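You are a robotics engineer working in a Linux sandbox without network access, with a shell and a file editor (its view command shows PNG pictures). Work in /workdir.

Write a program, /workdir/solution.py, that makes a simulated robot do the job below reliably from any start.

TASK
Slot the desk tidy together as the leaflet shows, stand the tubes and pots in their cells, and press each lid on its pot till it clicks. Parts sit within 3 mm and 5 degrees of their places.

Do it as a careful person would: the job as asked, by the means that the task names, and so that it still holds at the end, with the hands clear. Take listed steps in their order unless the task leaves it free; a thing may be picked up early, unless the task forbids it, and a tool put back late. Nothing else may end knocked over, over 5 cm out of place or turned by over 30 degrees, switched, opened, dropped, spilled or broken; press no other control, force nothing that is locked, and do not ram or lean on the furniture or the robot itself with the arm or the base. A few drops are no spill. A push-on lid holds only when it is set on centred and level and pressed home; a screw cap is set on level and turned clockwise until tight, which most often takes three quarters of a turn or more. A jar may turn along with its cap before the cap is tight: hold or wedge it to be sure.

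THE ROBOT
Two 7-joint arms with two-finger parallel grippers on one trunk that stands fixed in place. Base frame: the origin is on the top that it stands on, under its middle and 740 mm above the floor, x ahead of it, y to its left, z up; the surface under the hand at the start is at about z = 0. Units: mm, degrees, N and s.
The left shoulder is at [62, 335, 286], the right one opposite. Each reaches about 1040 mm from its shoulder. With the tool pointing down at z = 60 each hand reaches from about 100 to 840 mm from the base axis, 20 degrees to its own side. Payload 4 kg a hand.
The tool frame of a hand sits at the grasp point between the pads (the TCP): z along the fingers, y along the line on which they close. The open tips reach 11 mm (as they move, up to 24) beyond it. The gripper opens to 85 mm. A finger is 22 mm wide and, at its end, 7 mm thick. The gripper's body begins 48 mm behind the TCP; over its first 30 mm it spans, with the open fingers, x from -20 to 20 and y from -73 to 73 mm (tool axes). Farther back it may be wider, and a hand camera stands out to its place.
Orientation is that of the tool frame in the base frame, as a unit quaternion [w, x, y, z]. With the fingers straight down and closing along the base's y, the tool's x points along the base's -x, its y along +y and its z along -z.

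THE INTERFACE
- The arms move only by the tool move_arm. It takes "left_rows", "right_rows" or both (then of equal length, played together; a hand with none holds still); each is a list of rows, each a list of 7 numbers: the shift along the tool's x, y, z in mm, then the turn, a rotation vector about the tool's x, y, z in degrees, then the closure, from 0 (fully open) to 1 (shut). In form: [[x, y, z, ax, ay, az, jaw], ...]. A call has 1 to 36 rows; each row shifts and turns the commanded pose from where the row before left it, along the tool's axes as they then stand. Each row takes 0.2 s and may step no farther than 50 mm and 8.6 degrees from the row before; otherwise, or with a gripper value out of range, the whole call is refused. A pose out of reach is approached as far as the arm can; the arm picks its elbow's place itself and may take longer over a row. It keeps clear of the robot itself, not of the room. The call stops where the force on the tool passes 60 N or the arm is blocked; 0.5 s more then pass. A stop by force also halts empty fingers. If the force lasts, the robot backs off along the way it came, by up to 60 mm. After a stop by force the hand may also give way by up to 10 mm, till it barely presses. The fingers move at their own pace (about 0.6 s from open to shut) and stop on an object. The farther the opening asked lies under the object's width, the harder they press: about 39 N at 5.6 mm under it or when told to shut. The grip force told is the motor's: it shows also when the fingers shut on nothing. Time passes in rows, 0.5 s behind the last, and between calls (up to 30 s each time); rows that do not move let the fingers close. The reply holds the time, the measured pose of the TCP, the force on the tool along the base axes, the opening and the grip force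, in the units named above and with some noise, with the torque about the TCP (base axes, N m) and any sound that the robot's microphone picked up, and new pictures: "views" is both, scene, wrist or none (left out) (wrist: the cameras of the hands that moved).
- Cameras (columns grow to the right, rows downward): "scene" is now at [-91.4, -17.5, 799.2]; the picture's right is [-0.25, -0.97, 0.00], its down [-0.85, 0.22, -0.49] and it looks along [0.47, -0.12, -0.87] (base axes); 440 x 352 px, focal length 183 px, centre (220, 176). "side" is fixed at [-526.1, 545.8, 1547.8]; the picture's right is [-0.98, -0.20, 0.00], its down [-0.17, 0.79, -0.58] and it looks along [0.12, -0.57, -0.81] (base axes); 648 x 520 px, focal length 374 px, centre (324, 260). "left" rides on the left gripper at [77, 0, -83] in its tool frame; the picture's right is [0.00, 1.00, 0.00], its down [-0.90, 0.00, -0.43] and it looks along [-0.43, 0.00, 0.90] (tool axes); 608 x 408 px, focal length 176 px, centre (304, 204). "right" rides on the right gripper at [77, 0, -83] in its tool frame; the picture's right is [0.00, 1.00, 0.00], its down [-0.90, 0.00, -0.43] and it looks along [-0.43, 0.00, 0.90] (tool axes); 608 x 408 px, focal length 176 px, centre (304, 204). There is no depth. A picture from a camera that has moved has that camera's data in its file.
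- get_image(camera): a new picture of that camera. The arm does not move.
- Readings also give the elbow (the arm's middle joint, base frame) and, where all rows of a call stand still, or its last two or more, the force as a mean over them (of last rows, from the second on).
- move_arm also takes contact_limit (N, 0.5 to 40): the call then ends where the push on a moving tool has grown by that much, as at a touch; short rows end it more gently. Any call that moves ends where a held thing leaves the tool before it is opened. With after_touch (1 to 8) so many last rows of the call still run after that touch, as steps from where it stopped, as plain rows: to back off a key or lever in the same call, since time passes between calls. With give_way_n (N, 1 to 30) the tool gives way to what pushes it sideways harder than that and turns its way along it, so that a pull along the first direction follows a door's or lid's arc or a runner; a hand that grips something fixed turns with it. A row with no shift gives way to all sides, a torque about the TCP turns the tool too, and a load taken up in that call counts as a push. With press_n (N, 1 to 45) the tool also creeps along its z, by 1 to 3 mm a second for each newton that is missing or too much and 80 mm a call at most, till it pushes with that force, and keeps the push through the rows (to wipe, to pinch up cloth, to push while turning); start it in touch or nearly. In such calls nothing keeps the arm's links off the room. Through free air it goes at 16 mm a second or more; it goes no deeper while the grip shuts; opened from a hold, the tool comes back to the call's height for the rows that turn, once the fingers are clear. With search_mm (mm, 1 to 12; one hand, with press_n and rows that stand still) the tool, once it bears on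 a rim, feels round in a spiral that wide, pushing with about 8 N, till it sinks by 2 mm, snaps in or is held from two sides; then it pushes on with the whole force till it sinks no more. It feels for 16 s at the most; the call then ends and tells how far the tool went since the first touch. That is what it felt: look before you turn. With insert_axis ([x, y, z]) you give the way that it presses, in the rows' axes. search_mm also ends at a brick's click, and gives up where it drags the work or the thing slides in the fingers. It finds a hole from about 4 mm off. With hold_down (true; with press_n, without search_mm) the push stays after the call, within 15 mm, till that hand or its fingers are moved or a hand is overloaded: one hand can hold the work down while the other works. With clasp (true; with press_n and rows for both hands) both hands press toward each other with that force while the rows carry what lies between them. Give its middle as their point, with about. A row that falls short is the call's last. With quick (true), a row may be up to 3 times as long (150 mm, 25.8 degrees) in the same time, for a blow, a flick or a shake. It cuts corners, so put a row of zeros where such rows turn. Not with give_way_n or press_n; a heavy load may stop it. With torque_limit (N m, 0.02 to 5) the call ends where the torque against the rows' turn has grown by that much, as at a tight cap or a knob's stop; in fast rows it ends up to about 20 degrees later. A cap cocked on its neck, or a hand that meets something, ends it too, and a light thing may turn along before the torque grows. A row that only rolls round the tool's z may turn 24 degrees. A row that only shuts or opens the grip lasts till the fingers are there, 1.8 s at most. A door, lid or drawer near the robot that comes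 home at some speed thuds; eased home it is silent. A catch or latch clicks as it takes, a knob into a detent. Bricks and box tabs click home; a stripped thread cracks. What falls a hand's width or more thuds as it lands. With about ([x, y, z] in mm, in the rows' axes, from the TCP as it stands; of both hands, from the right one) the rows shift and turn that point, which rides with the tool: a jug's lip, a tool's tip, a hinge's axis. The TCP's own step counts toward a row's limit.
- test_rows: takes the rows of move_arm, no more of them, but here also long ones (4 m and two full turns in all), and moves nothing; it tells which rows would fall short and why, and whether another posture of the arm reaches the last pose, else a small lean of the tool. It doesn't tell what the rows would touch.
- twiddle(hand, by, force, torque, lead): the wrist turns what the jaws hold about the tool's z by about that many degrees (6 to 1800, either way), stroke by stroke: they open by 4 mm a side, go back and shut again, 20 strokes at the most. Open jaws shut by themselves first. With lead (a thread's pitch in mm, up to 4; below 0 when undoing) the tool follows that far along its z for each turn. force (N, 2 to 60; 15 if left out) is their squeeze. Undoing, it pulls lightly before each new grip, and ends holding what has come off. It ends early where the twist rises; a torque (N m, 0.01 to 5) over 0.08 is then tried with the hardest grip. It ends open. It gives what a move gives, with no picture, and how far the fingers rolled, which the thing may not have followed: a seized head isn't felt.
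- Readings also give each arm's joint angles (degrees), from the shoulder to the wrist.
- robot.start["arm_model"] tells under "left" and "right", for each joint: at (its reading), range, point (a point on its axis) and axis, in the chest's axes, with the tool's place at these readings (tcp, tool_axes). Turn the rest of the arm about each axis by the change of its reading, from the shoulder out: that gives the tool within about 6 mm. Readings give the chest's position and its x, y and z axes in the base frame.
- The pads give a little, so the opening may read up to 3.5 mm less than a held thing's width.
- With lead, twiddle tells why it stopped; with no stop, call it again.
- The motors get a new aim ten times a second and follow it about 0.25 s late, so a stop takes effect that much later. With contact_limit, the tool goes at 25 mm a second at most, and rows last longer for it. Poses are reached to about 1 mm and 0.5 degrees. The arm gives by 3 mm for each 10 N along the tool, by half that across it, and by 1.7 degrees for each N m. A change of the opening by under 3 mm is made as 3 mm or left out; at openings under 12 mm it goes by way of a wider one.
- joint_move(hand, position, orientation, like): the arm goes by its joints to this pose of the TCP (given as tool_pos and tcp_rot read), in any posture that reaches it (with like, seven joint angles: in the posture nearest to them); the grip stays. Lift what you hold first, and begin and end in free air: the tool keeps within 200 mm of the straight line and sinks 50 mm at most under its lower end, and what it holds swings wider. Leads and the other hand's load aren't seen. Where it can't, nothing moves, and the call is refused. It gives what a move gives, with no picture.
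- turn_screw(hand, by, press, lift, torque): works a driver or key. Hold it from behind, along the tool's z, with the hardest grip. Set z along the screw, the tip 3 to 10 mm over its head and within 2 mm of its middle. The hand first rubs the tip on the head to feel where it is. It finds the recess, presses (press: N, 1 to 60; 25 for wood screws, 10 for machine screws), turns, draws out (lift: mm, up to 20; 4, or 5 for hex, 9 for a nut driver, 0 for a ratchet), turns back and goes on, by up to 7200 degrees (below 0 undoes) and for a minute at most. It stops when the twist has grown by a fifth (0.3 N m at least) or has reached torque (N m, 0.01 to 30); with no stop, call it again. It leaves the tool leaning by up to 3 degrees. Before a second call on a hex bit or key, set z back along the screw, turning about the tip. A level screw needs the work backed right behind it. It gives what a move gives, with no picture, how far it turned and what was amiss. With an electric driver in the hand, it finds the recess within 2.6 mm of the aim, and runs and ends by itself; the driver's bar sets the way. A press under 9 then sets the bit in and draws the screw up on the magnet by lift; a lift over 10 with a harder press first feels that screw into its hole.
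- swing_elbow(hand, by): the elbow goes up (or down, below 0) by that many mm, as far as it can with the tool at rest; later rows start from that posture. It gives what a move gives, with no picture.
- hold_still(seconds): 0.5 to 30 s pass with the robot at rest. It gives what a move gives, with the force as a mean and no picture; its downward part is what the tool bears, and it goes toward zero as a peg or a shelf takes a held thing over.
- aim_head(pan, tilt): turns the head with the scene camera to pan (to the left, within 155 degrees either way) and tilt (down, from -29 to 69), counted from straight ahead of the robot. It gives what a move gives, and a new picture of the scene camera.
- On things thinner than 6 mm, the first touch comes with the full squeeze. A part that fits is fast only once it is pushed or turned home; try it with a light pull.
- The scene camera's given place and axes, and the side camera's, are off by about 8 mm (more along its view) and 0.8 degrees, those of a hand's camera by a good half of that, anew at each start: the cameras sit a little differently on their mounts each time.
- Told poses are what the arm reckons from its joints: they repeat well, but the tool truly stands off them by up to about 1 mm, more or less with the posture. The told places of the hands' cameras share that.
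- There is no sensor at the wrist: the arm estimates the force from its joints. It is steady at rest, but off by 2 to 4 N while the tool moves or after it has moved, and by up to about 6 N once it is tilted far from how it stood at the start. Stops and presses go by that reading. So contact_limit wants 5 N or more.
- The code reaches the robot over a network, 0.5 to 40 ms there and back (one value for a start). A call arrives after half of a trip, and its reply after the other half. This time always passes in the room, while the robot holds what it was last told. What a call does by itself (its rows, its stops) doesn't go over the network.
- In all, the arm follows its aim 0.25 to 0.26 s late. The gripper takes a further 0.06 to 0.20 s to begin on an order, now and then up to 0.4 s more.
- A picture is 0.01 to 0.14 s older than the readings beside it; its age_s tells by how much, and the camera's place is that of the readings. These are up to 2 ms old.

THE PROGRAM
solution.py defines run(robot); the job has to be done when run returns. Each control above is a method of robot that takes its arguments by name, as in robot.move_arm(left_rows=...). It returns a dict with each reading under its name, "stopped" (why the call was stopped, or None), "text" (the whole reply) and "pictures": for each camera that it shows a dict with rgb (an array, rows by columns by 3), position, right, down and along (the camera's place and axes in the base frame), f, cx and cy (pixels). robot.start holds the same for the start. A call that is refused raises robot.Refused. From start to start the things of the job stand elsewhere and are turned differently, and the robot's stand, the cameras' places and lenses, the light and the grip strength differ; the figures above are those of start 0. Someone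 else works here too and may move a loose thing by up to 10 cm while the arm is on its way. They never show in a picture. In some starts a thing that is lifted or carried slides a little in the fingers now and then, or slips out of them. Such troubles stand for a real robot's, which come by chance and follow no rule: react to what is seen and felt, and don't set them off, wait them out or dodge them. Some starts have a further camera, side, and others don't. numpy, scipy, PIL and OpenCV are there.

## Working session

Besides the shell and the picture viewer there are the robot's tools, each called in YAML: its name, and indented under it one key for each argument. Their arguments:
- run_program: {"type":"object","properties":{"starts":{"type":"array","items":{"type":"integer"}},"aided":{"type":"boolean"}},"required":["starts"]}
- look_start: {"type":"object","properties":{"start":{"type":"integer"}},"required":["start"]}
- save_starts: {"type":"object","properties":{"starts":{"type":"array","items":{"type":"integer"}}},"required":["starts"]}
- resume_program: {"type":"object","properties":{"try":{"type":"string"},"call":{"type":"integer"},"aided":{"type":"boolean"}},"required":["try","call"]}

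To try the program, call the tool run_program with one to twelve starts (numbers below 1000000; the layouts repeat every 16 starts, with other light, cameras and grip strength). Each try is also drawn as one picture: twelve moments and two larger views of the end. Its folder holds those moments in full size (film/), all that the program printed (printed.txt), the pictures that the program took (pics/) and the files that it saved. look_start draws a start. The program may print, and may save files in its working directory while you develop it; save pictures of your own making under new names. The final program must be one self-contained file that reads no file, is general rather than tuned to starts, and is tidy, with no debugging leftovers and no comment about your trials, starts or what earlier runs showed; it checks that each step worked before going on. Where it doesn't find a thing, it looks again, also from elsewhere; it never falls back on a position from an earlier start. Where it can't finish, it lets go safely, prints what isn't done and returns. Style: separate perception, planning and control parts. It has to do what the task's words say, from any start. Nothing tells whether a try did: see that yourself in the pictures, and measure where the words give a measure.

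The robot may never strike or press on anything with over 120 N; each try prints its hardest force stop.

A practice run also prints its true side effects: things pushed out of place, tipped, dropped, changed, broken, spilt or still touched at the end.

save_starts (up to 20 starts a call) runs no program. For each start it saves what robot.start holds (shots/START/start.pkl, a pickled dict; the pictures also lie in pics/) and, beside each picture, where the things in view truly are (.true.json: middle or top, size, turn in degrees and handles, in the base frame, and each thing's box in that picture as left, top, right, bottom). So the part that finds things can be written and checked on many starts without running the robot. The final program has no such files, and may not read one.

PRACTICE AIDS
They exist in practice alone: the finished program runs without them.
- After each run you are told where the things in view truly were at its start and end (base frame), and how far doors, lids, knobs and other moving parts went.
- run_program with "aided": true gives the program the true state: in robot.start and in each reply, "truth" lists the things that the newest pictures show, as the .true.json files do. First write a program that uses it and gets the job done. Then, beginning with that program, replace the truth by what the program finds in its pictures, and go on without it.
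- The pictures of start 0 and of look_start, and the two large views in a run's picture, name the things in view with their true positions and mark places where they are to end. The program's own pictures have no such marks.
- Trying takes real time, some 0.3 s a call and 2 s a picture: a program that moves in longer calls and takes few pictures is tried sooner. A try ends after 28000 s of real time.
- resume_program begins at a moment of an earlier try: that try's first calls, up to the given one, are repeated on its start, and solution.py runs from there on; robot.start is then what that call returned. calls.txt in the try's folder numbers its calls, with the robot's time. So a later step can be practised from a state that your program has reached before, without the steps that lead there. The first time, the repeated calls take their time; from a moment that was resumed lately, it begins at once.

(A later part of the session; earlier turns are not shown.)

```bash
cd /workdir; python3 - <<'E'
p='dev/src/28_held.py'; s=open(p).read()
a=s.index('    def fit(view, guess, reaches):')
s=s[:a]+'''    def fit(view, guess):
        slack = (5, 1, 0, 0, 0, 0) if isinstance(part, Lid) else (0.6, 0.1, 0.3, 0.1, 1.0, 0)
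        found = fit_edges([view], outline, view.tool @ guess, slack, (5, 3, 2), contrast=0.12)
        return view.tool.inverse() @ found.pose, found.count()

    old, _ = fit(before, held)
    fits = [fit(now, old)]
    if isinstance(part, Cup):
        top = old.nudged([0, 0, part.height, 0, 0, 0])
        fits += [fit(now, top.nudged([0, 0, -sunk, 0, tilt, 0]) @ level(0, 0, -part.height))
                 for tilt in (-5.0, 0.0, 5.0) for sunk in (0.0, 5.0)]
    slip = old.inverse() @ max(fits, key=lambda pair: pair[1] + 6 * (pair is fits[0]))[0]
    top_moved = np.linalg.norm(slip.apply(part.height * UP) - part.height * UP)
    return held @ slip if top_moved > 1.5 or np.linalg.norm(turn_vector(slip.rot)) > 1.3 else held


@dataclass
class Hold:
    """A part in a hand: the tool's pose in the part's frame, as taken and as it now is, and the view at the grip."""
    part: Part
    taken: Pose
    grasp: Pose
    reference: View

    def update(self, view):
        slip = panel_slip if isinstance(self.part, Panel) else round_slip
        self.grasp = slip(self.part, self.taken.inverse(), self.reference, view).inverse()

    def pose(self, tool):
        return tool @ self.grasp.inverse()

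    def solid(self, tool):
        return Solid(self.pose(tool).apply(self.part.corners()))


'''
open(p,'w').write(s)

p='dev/src/35_plan.py'; s=open(p).read()
s=s.replace('''    spin = wrap(end.heading - start.heading)
    if abs(arm.joints[6] - arm.mirror * spin - arm.roll(end)) > 180.0:
        spin -= math.copysign(360.0, spin)
''','''    roll = arm.roll(end) - arm.joints[6] - wrap(arm.roll(start) - arm.joints[6])
    spin = wrap(arm.way(end) - arm.way(start)) - arm.mirror * roll
''')
s=s.replace('''    return kept_off(arm, tool.at_height(max(tool.pos[2], LOOKING_HEIGHT)))
''','''    tool = kept_off(arm, tool.at_height(max(tool.pos[2], LOOKING_HEIGHT)))
    return tool if abs(arm.roll(tool)) < 160.0 else viewpoint(arm, target, heading + 15.0, lean, distance, aside)
''')
s=s.replace('''def survey_poses(arm):''','''def overview_poses(arm, place, distance=300.0):
    """Poses that show a place from three sides, as far as the arm reaches them."""
    way = bearing(place - arm.shoulder)
    poses = [viewpoint(arm, place, way + heading, 0.0, distance) for heading in (90.0, 180.0, 270.0)]
    return sorted((pose for pose in poses if arm.posture(pose) is not None), key=arm.roll, reverse=bool(arm.joints[6] > 0))


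def tilt_in(panel, hold, aside):
    """A sloping panel's way into its groove, which is hardly longer than it, as poses in the base's frame.

    One lower corner dips in first, slides to the groove's end, and the rest is let down after it."""
    end = -1.0 if hold.taken.heading > 0 else 1.0
    u = panel.home.pos[0] + aside

    def corner_at(v, z, pitch):
        return Pose([u, end * v, z], turn([-end * pitch, 0.0, 0.0])) @ level(0.0, -end * panel.half_length, 0.0)

    near, far = panel.half_length - 3.5, panel.half_length + 0.9
    dip = [corner_at(near, z, 4.0) for z in np.linspace(BASE_TOP + 3.0, BASE_TOP - 5.0, 5)]
    slide = [corner_at(v, BASE_TOP - 5.0, 4.0) for v in np.linspace(near, far, 5)[1:]]
    let_down = [corner_at(far + 1.2 * share, BASE_TOP - 5.0, 4.0 - 4.0 * share) for share in np.arange(1, 7) / 6]
    sink = [corner_at(far + 1.2, z, 0.0) for z in np.linspace(BASE_TOP - 6.5, GROOVE_FLOOR - 3.5, 5)]
    return dip, slide + let_down + sink


def entry_height(part):
    """How far above its place a part is still free of the tidy."""
    if isinstance(part, Panel):
        return part.height + 5.0
    return 14.0 if isinstance(part, Lid) else 70.0 if part in TUBES else 56.0


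def survey_poses(arm):''')
open(p,'w').write(s)

p='dev/src/40_arm.py'; s=open(p).read()
s=s.replace('''    def roll(self, tool):
        """The angle of the last joint."""
        way = bearing(tool.pos - self.hand_length * tool.rot[:, 2] - self.shoulder)
        return wrap(180.0 + self.mirror * (way - tool.heading))
''','''    def way(self, tool):
        """The bearing of the wrist from the shoulder."""
        return bearing(tool.pos - self.hand_length * tool.rot[:, 2] - self.shoulder)

    def roll(self, tool):
        """The angle of the last joint."""
        return wrap(180.0 + self.mirror * (self.way(tool) - tool.heading))
''')
s=s.replace('''            self.aim = part[-1]
            self._trust_readings(1.0 if self.reply["stopped"] or "press_n" in options else 0.7 if way > 60 else 0.3)
            if self.reply["stopped"]:
                return self.reply["stopped"]
        return None

    def _trust_readings(self, share):
        """Rows are steps from the pose last commanded, which is known only by where the tool got to."""
        off = self.aim.inverse() @ self.pose
        six = np.r_[off.pos, turn_vector(off.rot)]
        if share == 1.0 or np.linalg.norm(six[:3]) > 6.0 or np.linalg.norm(six[3:]) > 3.0:
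            self.aim = self.pose
        else:
            self.aim = self.aim.nudged(six * np.repeat([share, 0.3 * share], 3))
''','''            off = part[-1].inverse() @ self.pose
            six = np.r_[off.pos, turn_vector(off.rot)]
            short = np.linalg.norm(six[:3]) > 6.0 or np.linalg.norm(six[3:]) > 3.0
            if self.reply["stopped"] or "press_n" in options or short:
                self.aim = self.pose
                return self.reply["stopped"] or (None if "press_n" in options else "fell short")
            # Rows are steps from the pose last commanded, which is known only by where the tool got to.
            trust = 0.7 if way > 60.0 else 0.3
            self.aim = part[-1].nudged(six * np.repeat([trust, 0.3 * trust], 3))
        return None
''')
s=s.replace('''    def grip(self, opening):''','''    def guide(self, start, poses, **options):
        """Follows the poses with the trim that the tool has got at the start."""
        trim = start.inverse() @ self.aim
        return self.follow([pose @ trim for pose in poses], **options)

    def heard(self, *sounds):
        return any(sound in line for line in self.reply["text"].splitlines() if "heard" in line for sound in sounds)

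    def grip(self, opening):''')
s=s[:s.index('    def travel(self')]+'''    def raise_elbow(self):
        """Undoes the elbow's drift, which would in the end run a joint into its stop."""
        if abs(self.joints[2]) > 15.0:
            self.reply = self.robot.swing_elbow(hand=self.side, by=300.0)
            self.aim = self.pose

    def travel(self, goal, height=LOOKING_HEIGHT):
        """Goes over to the goal, at the height at least.  Returns why it didn't get there, or None."""
        for _ in range(3):
            stopped = self.follow(route(self, goal, height))
            if stopped in (None, "fell short"):
                self.raise_elbow()
            if stopped != "fell short":
                break
        return stopped


'''
open(p,'w').write(s)
E
cat > dev/src/50_job.py <<'E'
class Stuck(Exception):
    """The job can't be finished."""


class Dropped(Exception):
    """The held part has left the fingers."""


SURE = 0.22


class Job:
    def __init__(self, robot):
        self.arms = [Arm(robot, "right"), Arm(robot, "left")]
        self.arm = self.arms[0]
        self.scene = Scene()
        self.hold = None

    # ----- getting about -----

    def use(self, arm):
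        if arm is not self.arm:
            self.go(survey_poses(self.arm)[1])
            self.arm = arm

    def go(self, goal, height=LOOKING_HEIGHT):
        stopped = self.arm.travel(goal, height)
        self.check_hold()
        if stopped:
            raise Stuck(f"the {self.arm.side} arm didn't get through ({stopped})")

    def check_hold(self):
        if self.hold and self.arm.opening < self.hold.part.width / 2:
            raise Dropped

    def views_from(self, poses):
        views = []
        for pose in poses:
            self.go(pose)
            views.append(self.arm.look())
        return views

    def overview(self, place, distance=300.0):
        """Views of a place from three sides."""
        if not self.hold:
            self.arm.asked = FULL_OPENING
        return self.views_from(overview_poses(self.arm, place, distance))

    # ----- finding things -----

    def survey(self):
        """Finds the base, sets each hand's camera true on it, and finds the parts."""
        self.arms[1].swing_to(survey_poses(self.arms[1])[1])
        self.arms[0].swing_to(survey_poses(self.arms[0])[0][0])
        views, close_views = [], []
        for arm in self.arms:
            self.use(arm)
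            own = self.views_from(survey_poses(arm)[0])
            close_views += self.set_camera_true(own)
            for view in own:
                view.remount(arm.mount)
            views += own
        for rack in RACKS:
            self.locate_rack(rack, views, close_views)
        for part in TUBES + POTS + LIDS:
            sighting = find_round(views, part, Area(*TABLE), self.scene)
            note('found', part, sighting)
            if sighting.sureness > SURE:
                self.scene.loose[part] = sighting.pose

    def set_camera_true(self, views):
        for _ in range(3):
            base = max((find_bare_base(view) for view in views), key=Fit.count)
            if base.share() > 0.6 and base.count() > 150:
                close_views = self.views_from(calibration_poses(self.arm, base.pose))
                mount, fit = calibrate(close_views, base.pose)
                note('calibrated', mount, fit)
                if fit.share() > 0.7 and front_redness(close_views, fit.pose) > 0.1:
                    self.arm.mount, self.scene.base = mount, fit.pose
                    return close_views
            views = self.overview(np.array([250.0, 0.0, 0.0]), 420.0)
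        raise Stuck("the base was not found")

    def locate_rack(self, rack, views, close_views):
        for _ in range(2):
            fit = find_rack(views, close_views, rack, self.scene.base)
            note('rack', rack, fit)
            if fit.count(FLUTES) > 60 and fit.share() > 0.3:
                self.scene.racks[rack] = fit.pose
                self.scene.loose.update({panel: fit.pose @ rack.seat(panel) for panel in rack.panels})
                return
            views, close_views = self.overview(np.array([380.0, 50.0, 0.0]), 380.0), []
        raise Stuck(f"the {rack.name} was not found")

    def search_for(self, part):
        """Looks for a cup or a lid round where it last was, and then all over the table."""
        last = self.scene.loose.pop(part, None)
        rounds = [[last.pos]] if last else []
        for places in rounds + [[np.array([330.0, y, 0.0]) for y in (-230.0, 130.0)]]:
            views = []
            for place in places:
                self.use(min(self.arms, key=lambda arm: np.linalg.norm(arm.shoulder - place) - 250.0 * (arm is self.arm)))
                views += self.overview(place * [1, 1, 0], 380.0)
            sighting = find_round(views, part, Area(*TABLE), self.scene)
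            note('searched', part, sighting)
            if sighting.sureness > SURE:
                self.scene.loose[part] = sighting.pose
                return
        raise Stuck(f"the {part.name} was not found")

    def confirm(self, part, views):
        """Whether the part still stands about where it was; its pose is brought up to date."""
        scene = self.scene
        if isinstance(part, Panel):
            rack = next(rack for rack in RACKS if part in rack.panels)
            fit = fit_rack(views, rack, scene.racks[rack], [panel for panel in rack.panels if panel in scene.loose])
            seat = fit.pose @ rack.seat(part)
            own = fit_standing_panel(views, part, seat)
            note('confirm', part, fit, own)
            if fit.share() > 0.4:
                scene.loose[part] = seat
            return own.share() > 0.25
        sighting = sight_round(views, part, scene.loose[part], scene.solids(but=[part]))
        if sighting.sureness <= SURE:
            sighting = find_round(views[-1:], part, around(scene.loose[part].pos, 130.0), scene)
        note('confirm', part, sighting)
        if sighting.sureness > SURE:
            scene.loose[part] = sighting.pose
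        return sighting.sureness > SURE

    def track(self):
        """Looks where the tidy is, and how the held part sits in the fingers."""
        view = self.arm.look()
        self.check_hold()
        blockers = []
        if self.hold:
            self.hold.update(view)
            blockers = [self.hold.solid(view.tool)]
        fit = fit_tidy([view], self.scene, self.scene.base, blockers)
        note('track', self, fit)
        if fit.share() < 0.45:
            fit = find_tidy([view], self.scene, blockers)
            note('refound', self, fit)
        if fit.share() >= 0.45 and fit.count() > 25:
            self.scene.base = fit.pose
        return view

    # ----- taking a part -----

    def take(self, part):
        """Grips the part where it stands.  Returns the plan for it."""
        scene = self.scene
        for _ in range(5):
            if part not in scene.loose:
                self.search_for(part)
            found = plans(part, scene.base @ part.home, scene, self.arms, self.arm)
            if not found:
                break
            plan, planned_at = found[0], scene.loose[part]
            note('plan', part, plan)
            self.use(plan.arm)
            arm = self.arm

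            def grip_pose():
                return spun(scene.loose[part], plan.spin_from) @ plan.grasp

            arm.asked = approach_opening(part)
            self.go(grip_pose().at_height(LOOKING_HEIGHT))
            views = [arm.look()]
            if not self.confirm(part, views):
                if isinstance(part, Panel):
                    raise Stuck(f"the {part.name} is not in its rack")
                self.search_for(part)
                continue
            if apart(scene.loose[part], planned_at) > 8.0:
                continue
            goal = grip_pose()
            above = goal.shifted(28.0 * UP)
            arm.move(above)
            arm.settle(above)
            touched = arm.guide(above, straight(above, goal, 5.0), contact_limit=8.0)
            views = (views if isinstance(part, Panel) else []) + [arm.look()]
            if not touched and self.confirm(part, views) and apart(grip_pose(), goal) < 3.0:
                arm.grip(part.width - 4.0 if isinstance(part, Cup) else 0.0)
                note('grip', self)
                if abs(arm.opening - part.width) < 2.5:
                    taken = spun(scene.loose.pop(part), plan.spin_from).inverse() @ arm.pose
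                    taken.pos[0 if isinstance(part, Panel) else 1] = 0.0
                    self.hold = Hold(part, taken, taken, arm.look())
                    return plan
            note('missed', self, touched)
            arm.grip(approach_opening(part))
            arm.move(arm.aim.at_height(LOOKING_HEIGHT))
        raise Stuck(f"the {part.name} could not be taken")

    # ----- fitting a part -----

    def tool_for(self, pose):
        """The tool's pose that brings the held part to a pose in the base's frame."""
        return self.scene.base @ pose @ self.hold.grasp

    def misplacement(self, target):
        """How far the held part is off the target: a shift in the base's axes, and the tilt."""
        pose = self.scene.base.inverse() @ self.hold.pose(self.arm.pose)
        return pose.pos - target.pos, math.degrees(math.acos(min(1.0, pose.rot[2, 2])))

    def hover(self, pose):
        """Brings the held part exactly to a pose in the base's frame, after a last look.  Returns the tool's pose."""
        for _ in range(3):
            self.arm.move(self.tool_for(pose.shifted(UP)))
            before = self.tool_for(pose)
            self.track()
            if apart(self.tool_for(pose), before) < 5.0:
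                break
        goal = self.tool_for(pose)
        self.arm.move(goal)
        self.arm.settle(goal, 0.3)
        self.check_hold()
        return goal

    def seated(self, target):
        """Whether the held part has gone all the way down, and level."""
        self.check_hold()
        self.hold.update(self.arm.look())
        shift, tilt = self.misplacement(target)
        note('seated', self, shift, tilt)
        return shift[2] < 2.6 and tilt < (2.0 if isinstance(self.hold.part, Panel) else 4.0)

    def slot_sloping(self, panel, target):
        for aside in (0.0, 0.0, 1.5, -1.5, 3.0, -3.0):
            dip, rest = tilt_in(panel, self.hold, aside)
            start = self.hover(dip[0])
            trim = start.inverse() @ self.arm.aim
            if not self.arm.follow([self.tool_for(pose) @ trim for pose in dip[1:]], contact_limit=6.0):
                self.arm.follow([self.tool_for(pose) @ trim for pose in rest], contact_limit=8.0)
                if self.seated(target):
                    return True
            note('retry', self)
            self.arm.move(self.arm.aim.shifted(14.0 * UP), 4.0)
        return False

    def lower_in(self, part, target):
        for aside in ((0, 0), (0, 0), (1.5, 0), (-1.5, 0), (0, 1.5), (0, -1.5)):
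            pose = target.shifted([*aside, 0.0])
            start = self.hover(pose.shifted(entry_height(part) * UP))
            self.arm.guide(start, straight(start, self.tool_for(pose.shifted(-5.0 * UP)), 4.0), contact_limit=8.0)
            if self.seated(target):
                return True
            self.arm.move(self.arm.aim.at_height(start.pos[2]), 8.0)
        return False

    def press_on(self, lid, target):
        for _ in range(3):
            pose = Pose(self.scene.fitted[lid.pot].pos + (lid.pot.height - PLUG) * UP, target.rot)
            start = self.hover(pose.shifted(entry_height(lid) * UP))
            self.arm.guide(start, straight(start, self.tool_for(pose.shifted(-3.0 * UP)), 2.0), contact_limit=8.0)
            self.check_hold()
            note('touch', self, self.misplacement(pose))
            for options in ({}, {"search_mm": 5.0}):
                self.arm.follow([self.arm.aim] * 10, press_n=28.0, **options)
                note('press', self, self.misplacement(pose))
                if self.arm.heard("snap", "click"):
                    return True
            self.arm.move(self.arm.aim.at_height(start.pos[2]), 4.0)
        return False

    def let_go(self):
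        part, self.hold = self.hold.part, None
        self.arm.grip(release_opening(part))
        self.arm.move(self.arm.aim.shifted(25.0 * UP), 8.0)
        self.arm.move(self.arm.aim.at_height(LOOKING_HEIGHT + 20.0))

    def inspect(self, part, views):
        """Where the views show a fitted part, in the base's frame; None if it isn't at its place."""
        scene = self.scene
        guess, blockers = scene.base @ scene.fitted[part], scene.solids(but=[part])
        if isinstance(part, Panel):
            fit = fit_standing_panel(views, part, guess, blockers)
        else:
            fit = fit_round(views, part, guess, blockers)
        pose = scene.base.inverse() @ fit.pose
        note('inspect', self, part, fit, pose)
        return pose if fit.share() > 0.3 else None

    def install(self, part):
        plan = self.take(part)
        target = spun(part.home, plan.spin_to)
        self.arm.move(self.arm.aim.shifted(15.0 * UP), 5.0)
        height = TALLEST + 15.0 + self.hold.grasp.pos[2]
        for _ in range(3):
            goal = self.tool_for(target).at_height(height)
            self.go(goal, height)
            self.track()
            if apart(self.tool_for(target), goal) < 15.0:
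                break
        fitting = self.slot_sloping if part in SLOPING else self.press_on if part in LIDS else self.lower_in
        if not fitting(part, target):
            raise Stuck(f"the {part.name} would not go in")
        self.let_go()
        self.scene.fitted[part] = part.home
        pose = self.inspect(part, [self.track()])
        if pose and isinstance(part, Cup):
            self.scene.fitted[part] = pose

    def do(self):
        self.survey()
        for part in PARTS:
            try:
                self.install(part)
            except Dropped:
                note('DROPPED', self)
                self.scene.loose[part] = self.hold.pose(self.arm.pose).at_height(0.0)
                self.hold = None
                self.overview(self.scene.loose[part].pos)
                note('lies', self, part)
                if isinstance(part, Panel):
                    raise Stuck("dropped")
                self.search_for(part)
                self.install(part)
        views = self.overview(self.scene.base.apply(50.0 * UP), 260.0)
        self.scene.base = fit_tidy(views, self.scene, self.scene.base).pose
        for part in PARTS:
            self.inspect(part, views)


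def run(robot):
    job = Job(robot)
    try:
        job.do()
    except Stuck as trouble:
        print("Not finished:", trouble)
E
cat > dev/rec.py <<'E'


# ---- development recorder ----
import pickle as _pk, sys as _sys, time as _tm
np.set_printoptions(precision=1,suppress=True,linewidth=200)
_S={'truth':[], 'n':0, 'time':0}
_LOGF=open('log.txt','w')
def log(*a):
    print(f"{_S['time']:.0f} v{_S['n']-1}",*a,file=_LOGF,flush=True)
_look=Arm.look
def _rec_look(self,*a,**k):
    v=_look(self,*a,**k)
    f=_sys._getframe(1); tags=[]
    while f and len(tags)<4: tags.append(f.f_code.co_name); f=f.f_back
    _S['truth']=self.reply.get('truth') or []; _S['n']+=1; _S['time']=self.reply['time']
    with open('views.pkl','ab') as fh:
        _pk.dump(dict(tag='<'.join(tags),side=self.side,rgb=v.rgb.astype(np.uint8),f=v.focal,tool=(v.tool.pos,v.tool.rot),opening=v.opening,
                  mount=(self.mount.pos,self.mount.rot),time=self.reply['time'],truth=self.reply.get('truth')),fh)
    return v
Arm.look=_rec_look
def _extra(r): return [l[:170] for l in r['text'].split('\n') if l.strip() and not l.startswith(('left_','right_','time','chest','head','left joints','right joints','stopped','pictures'))]
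def _short(s): return s and ('TOUCH' if 'changed by as much' in s else s[-90:])
_follow=Arm.follow
def _rec_follow(self,poses,**o):
    s=_follow(self,poses,**o); _S['time']=self.reply['time']
    e=_extra(self.reply) if 'views' not in o else [l for l in _extra(self.reply) if 'heard' in l]
    if (s and 'changed by as much' not in s) or e: log('   !',_short(s),e,self.pose.pos,self.joints.round())
    return s
Arm.follow=_rec_follow
_re=Arm.raise_elbow
def _rec_re(self):
    j=self.joints; p=self.pose; t=self.reply['time']; _re(self)
    if abs(j[2])>15: log('   elbow',j.round(),'->',self.joints.round(),self.pose.pos-p.pos,round(self.reply['time']-t,1))
Arm.raise_elbow=_rec_re
_NAME={p:p.name.replace(' tube',' pen tube').replace(' pot',' little pot' if p in POTS else ' pot') for p in PARTS}
for _p in SLOPING: _NAME[_p]='sloping panel'
def _tr(name,near=None):
    T=[t for t in _S['truth'] if t['name']==name]
    if near is not None: T.sort(key=lambda t:np.linalg.norm(np.array(t['centre'])-near))
    return T[0] if T else None
def _mid(p): return np.array([0,0,36.5 if p in SLOPING else p.height/2])
def _err(p,pose):
    t=pose and _tr(_NAME[p],pose.apply(_mid(p)))
    return f"err{pose.local(t['centre'])-_mid(p)} tilt{t['tilt']}" if t else ''
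def _berr(pose):
    t=_tr('grooved base')
    return f"berr{pose.local(t['centre'])[:2]} {wrap(t['yaw']-pose.yaw):.1f}" if t else ''
def _fit(f): return f"s{f.share():.2f} n{f.count()} fl{f.count(FLUTES)}"
def _arm(j): a=j.arm; return f"{a.pose.pos} F{a.force} op{a.opening} {_short(a.reply['stopped']) or ''}"
def _held(j):
    h=j.hold
    if not h: return ''
    d=h.taken@h.grasp.inverse(); sl=np.r_[d.apply(_mid(h.part))-_mid(h.part),turn_vector(d.rot)]
    return (f"SLIP{sl} " if np.abs(sl).max()>.01 else '')+'held '+_err(h.part,h.pose(j.arm.pose))
def note(tag,*a):
    if tag in('found','searched') or (tag=='confirm' and len(a)==2): log(' ',tag,a[0].name,f"{a[1].sureness:.2f}",a[1].pose and a[1].pose.pos[:2],_err(a[0],a[1].pose))
    elif tag=='confirm': log(' ',tag,_fit(a[1]),'own',_fit(a[2]),_err(a[0],a[2].pose))
    elif tag=='calibrated': d=CAMERA_MOUNT.inverse()@a[0]; log(tag,d.pos,turn_vector(d.rot),_fit(a[1]),a[1].pose.pos,_berr(a[1].pose))
    elif tag=='rack': log(tag,a[1].pose.pos,round(a[1].pose.yaw,1),_fit(a[1]))
    elif tag in('track','refound'): log(' ',tag,_fit(a[1]),'moved',a[0].scene.base.local(a[1].pose.pos)[:2],_berr(a[1].pose),_held(a[0]))
    elif tag=='plan': q=a[1]; log('PART',a[0].name,q.arm.side,round(q.cost),q.grasp.pos,round(math.degrees(math.acos(-q.grasp.rot[2,2]))),q.spin_from,q.spin_to)
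    elif tag=='seated': log(' ',tag,a[1],round(a[2],1),_arm(a[0]),_held(a[0]))
    elif tag=='inspect':
        j,p,f,pose=a; t=_tr(_NAME[p],f.pose.apply(_mid(p))); b=_tr('grooved base')
        log(' ',tag,p.name,_fit(f),(pose.pos-p.home.pos)[:2],t and b and f"TRUE{level(*b['centre'][:2],0,b['yaw']).local(t['centre'])-p.home.apply(_mid(p))} tilt{t['tilt']}")
    elif tag=='lies': log(tag,_tr(_NAME[a[1]],a[0].arm.pose.pos*[1,1,0]),[t for t in _S['truth'] if t['tilt']>5])
    else: log(' ',tag,*[_arm(x) if isinstance(x,Job) else x for x in a])
_run=run
def run(robot):
    try: _run(robot)
    finally: log('END'); print('time',_S['time'],'views',_S['n'])
E
dev/build.sh dev/rec.py; cat > dev/lg.sh <<'E'
sed -E 's/array//g; s/ +/ /g; s/\[ /[/g; s/ \]/]/g; s/\. / /g; s/\.\]/]/g; s/-0 /0 /g' /workdir/runs/$1/log.txt
E
chmod +x dev/lg.sh; python3 -c "
import solution"; rm -f log.txt
```

```text
1578 solution.py
```

run_program:
  starts: [33,34,35,39]
  aided: true

```text
start 33: the program ran to its end; ended at 457 s after 302 calls; force stops 0; side effects: none; picture: runs/013_start33/film.png
truly, at the start (base frame, mm): grooved base middle [311.0, -45.0, 8.0], turned -86.0 degrees; sloping panel middle [355.0, 213.0, 43.0], turned -90.0 degrees; sloping panel middle [355.0, 179.0, 43.0], turned -90.0 degrees; sloping panel middle [355.0, 145.0, 43.0], turned -90.0 degrees; sloping panel middle [355.0, 111.0, 43.0], turned -90.0 degrees; low slotted panel middle [436.0, -50.0, 23.0], turned -90.0 degrees; medium slotted panel middle [470.0, -50.0, 30.0], turned -90.0 degrees; tall slotted panel middle [504.0, -50.0, 37.0], turned -90.0 degrees; blue pen tube middle [343.0, -364.0, 56.0], turned -23.0 degrees; teal pen tube middle [159.0, -227.0, 50.0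], turned -55.0 degrees; purple pen tube middle [463.0, -228.0, 44.0], turned -122.0 degrees; red little pot middle [250.0, -208.0, 31.0], turned -99.0 degrees; orange little pot middle [178.0, 7.0, 31.0], turned -134.0 degrees; yellow little pot middle [592.0, -321.0, 31.0], turned -123.0 degrees; red pot lid middle [135.0, -91.0, 13.0], turned 119.0 degrees; orange pot lid middle [576.0, 233.0, 13.0], turned 123.0 degrees
truly, at the end (base frame, mm): grooved base middle [318.0, -45.0, 8.0], turned -86.0 degrees; sloping panel middle [313.0, 39.0, 44.0], turned -86.0 degrees; sloping panel middle [316.0, -17.0, 44.0], turned -87.0 degrees; sloping panel middle [320.0, -73.0, 44.0], turned -87.0 degrees; sloping panel middle [323.0, -129.0, 44.0], turned -86.0 degrees; low slotted panel middle [262.0, -49.0, 32.0], turned -86.0 degrees; medium slotted panel middle [318.0, -45.0, 39.0], turned -86.0 degrees; tall slotted panel middle [374.0, -41.0, 46.0], turned -86.0 degrees; blue pen tube middle [343.0, -364.0, 56.0], turned -23.0 degrees; teal pen tube middle [159.0, -227.0, 50.0], turned -55.0 degrees; purple pen tube middle [352.0, -98.0, 59.0], turned -97.0 degrees; red little pot middle [250.0, -208.0, 31.0], turned -99.0 degrees; orange little pot middle [178.0, 7.0, 31.0], turned -134.0 degrees; yellow little pot middle [592.0, -321.0, 31.0], turned -123.0 degrees; red pot lid middle [135.0, -91.0, 13.0], turned 119.0 degrees; orange pot lid middle [576.0, 233.0, 13.0], turned 123.0 degrees
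Not finished: the teal tube could not be taken
time 457.2 views 90

start 34: the program ran to its end; ended at 647 s after 459 calls; force stops 0; side effects: none; picture: runs/013_start34/film.png
truly, at the start (base frame, mm): grooved base middle [276.0, -60.0, 8.0], turned 6.0 degrees; sloping panel middle [355.0, 263.0, 43.0], turned -90.0 degrees; sloping panel middle [355.0, 229.0, 43.0], turned -90.0 degrees; sloping panel middle [355.0, 195.0, 43.0], turned -90.0 degrees; sloping panel middle [355.0, 161.0, 43.0], turned -90.0 degrees; low slotted panel middle [436.0, 0.0, 23.0], turned -90.0 degrees; medium slotted panel middle [470.0, 0.0, 30.0], turned -90.0 degrees; tall slotted panel middle [504.0, 0.0, 37.0], turned -90.0 degrees; blue pen tube middle [491.0, -310.0, 56.0], turned -43.0 degrees; teal pen tube middle [460.0, -199.0, 50.0], turned -17.0 degrees; purple pen tube middle [365.0, -253.0, 44.0], turned 57.0 degrees; red little pot middle [122.0, -17.0, 31.0], turned 92.0 degrees; orange little pot middle [361.0, -326.0, 31.0], turned 89.0 degrees; yellow little pot middle [247.0, -200.0, 31.0], turned -170.0 degrees; red pot lid middle [86.0, 116.0, 13.0], turned 68.0 degrees; orange pot lid middle [495.0, 259.0, 13.0], turned 102.0 degrees
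truly, at the end (base frame, mm): grooved base middle [274.0, -58.0, 8.0], turned 5.0 degrees; sloping panel middle [191.0, -66.0, 44.0], turned 5.0 degrees; sloping panel middle [246.0, -61.0, 44.0], turned 5.0 degrees; sloping panel middle [302.0, -55.0, 44.0], turned 5.0 degrees; sloping panel middle [358.0, -50.0, 44.0], turned 5.0 degrees; low slotted panel middle [280.0, -114.0, 32.0], turned 6.0 degrees; medium slotted panel middle [275.0, -58.0, 39.0], turned 6.0 degrees; tall slotted panel middle [269.0, -2.0, 46.0], turned 6.0 degrees; blue pen tube middle [216.0, -36.0, 71.0], turned 13.0 degrees; teal pen tube middle [271.0, -30.0, 65.0], turned 19.0 degrees; purple pen tube middle [327.0, -23.0, 59.0], turned 93.0 degrees; red little pot middle [221.0, -91.0, 46.0], turned 7.0 degrees; orange little pot middle [277.0, -84.0, 46.0], turned 175.0 degrees; yellow little pot middle [333.0, -82.0, 46.0], turned -155.0 degrees; red pot lid middle [221.0, -91.0, 84.0], turned 33.0 degrees; orange pot lid middle [277.0, -84.0, 84.0], turned 47.0 degrees
time 647.4 views 131

start 35: the program ran to its end; ended at 652 s after 482 calls; force stops 0; side effects: none; picture: runs/013_start35/film.png
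truly, at the start (base frame, mm): grooved base middle [228.0, -47.0, 8.0], turned 180.0 degrees; sloping panel middle [355.0, 263.0, 43.0], turned -90.0 degrees; sloping panel middle [355.0, 229.0, 43.0], turned -90.0 degrees; sloping panel middle [355.0, 195.0, 43.0], turned -90.0 degrees; sloping panel middle [355.0, 161.0, 43.0], turned -90.0 degrees; low slotted panel middle [436.0, 0.0, 23.0], turned -90.0 degrees; medium slotted panel middle [470.0, 0.0, 30.0], turned -90.0 degrees; tall slotted panel middle [504.0, 0.0, 37.0], turned -90.0 degrees; blue pen tube middle [437.0, -290.0, 56.0], turned 34.0 degrees; teal pen tube middle [333.0, -283.0, 50.0], turned 27.0 degrees; purple pen tube middle [567.0, -289.0, 44.0], turned 119.0 degrees; red little pot middle [197.0, -230.0, 31.0], turned 51.0 degrees; orange little pot middle [405.0, -182.0, 31.0], turned 105.0 degrees; yellow little pot middle [314.0, -198.0, 31.0], turned -47.0 degrees; red pot lid middle [370.0, 84.0, 13.0], turned -100.0 degrees; orange pot lid middle [261.0, 91.0, 13.0], turned 109.0 degrees
truly, at the end (base frame, mm): grooved base middle [230.0, -53.0, 8.0], turned -180.0 degrees; sloping panel middle [314.0, -52.0, 44.0], turned 180.0 degrees; sloping panel middle [258.0, -52.0, 44.0], turned 180.0 degrees; sloping panel middle [203.0, -52.0, 44.0], turned -180.0 degrees; sloping panel middle [146.0, -53.0, 44.0], turned 180.0 degrees; low slotted panel middle [231.0, 4.0, 32.0], turned -180.0 degrees; medium slotted panel middle [231.0, -52.0, 39.0], turned -180.0 degrees; tall slotted panel middle [231.0, -108.0, 46.0], turned -180.0 degrees; blue pen tube middle [291.0, -84.0, 71.0], turned 80.0 degrees; teal pen tube middle [233.0, -80.0, 65.0], turned 77.0 degrees; purple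 pen tube middle [175.0, -82.0, 59.0], turned 148.0 degrees; red little pot middle [285.0, -25.0, 46.0], turned 61.0 degrees; orange little pot middle [232.0, -25.0, 46.0], turned -174.0 degrees; yellow little pot middle [175.0, -26.0, 46.0], turned -9.0 degrees; red pot lid middle [285.0, -25.0, 84.0], turned -120.0 degrees; orange pot lid middle [232.0, -25.0, 84.0], turned 99.0 degrees
time 651.5 views 130

start 39: the program ran to its end; ended at 357 s after 262 calls; force stops 0; side effects: tidy teal is still touched; picture: runs/013_start39/film.png
truly, at the start (base frame, mm): grooved base middle [329.0, 15.0, 8.0], turned -93.0 degrees; sloping panel middle [355.0, 263.0, 43.0], turned -90.0 degrees; sloping panel middle [355.0, 229.0, 43.0], turned -90.0 degrees; sloping panel middle [355.0, 195.0, 43.0], turned -90.0 degrees; sloping panel middle [355.0, 161.0, 43.0], turned -90.0 degrees; low slotted panel middle [436.0, 0.0, 23.0], turned -90.0 degrees; medium slotted panel middle [470.0, 0.0, 30.0], turned -90.0 degrees; tall slotted panel middle [504.0, 0.0, 37.0], turned -90.0 degrees; blue pen tube middle [536.0, -222.0, 56.0], turned -73.0 degrees; teal pen tube middle [487.0, -310.0, 50.0], turned 115.0 degrees; purple pen tube middle [89.0, -126.0, 44.0], turned -121.0 degrees; red little pot middle [280.0, -210.0, 31.0], turned 108.0 degrees; orange little pot middle [114.0, -45.0, 31.0], turned -32.0 degrees; yellow little pot middle [430.0, -146.0, 31.0], turned 52.0 degrees; red pot lid middle [181.0, 31.0, 13.0], turned 123.0 degrees; orange pot lid middle [149.0, 143.0, 13.0], turned 175.0 degrees
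truly, at the end (base frame, mm): grooved base middle [333.0, 16.0, 8.0], turned -93.0 degrees; sloping panel middle [337.0, 98.0, 44.0], turned -93.0 degrees; sloping panel middle [334.0, 42.0, 44.0], turned -93.0 degrees; sloping panel middle [331.0, -13.0, 44.0], turned -93.0 degrees; sloping panel middle [328.0, -69.0, 44.0], turned -93.0 degrees; low slotted panel middle [277.0, 18.0, 32.0], turned -93.0 degrees; medium slotted panel middle [333.0, 15.0, 39.0], turned -93.0 degrees; tall slotted panel middle [389.0, 12.0, 46.0], turned -93.0 degrees; blue pen tube middle [536.0, -222.0, 56.0], turned -73.0 degrees; teal pen tube middle [381.0, -27.0, 194.0], turned 156.0 degrees; purple pen tube middle [359.0, -42.0, 59.0], turned -14.0 degrees; red little pot middle [280.0, -210.0, 31.0], turned 108.0 degrees; orange little pot middle [114.0, -45.0, 31.0], turned -32.0 degrees; yellow little pot middle [430.0, -146.0, 31.0], turned 52.0 degrees; red pot lid middle [181.0, 31.0, 13.0], turned 123.0 degrees; orange pot lid middle [149.0, 143.0, 13.0], turned 175.0 degrees
Not finished: the right arm didn't get through (fell short)
time 355.8 views 75
```

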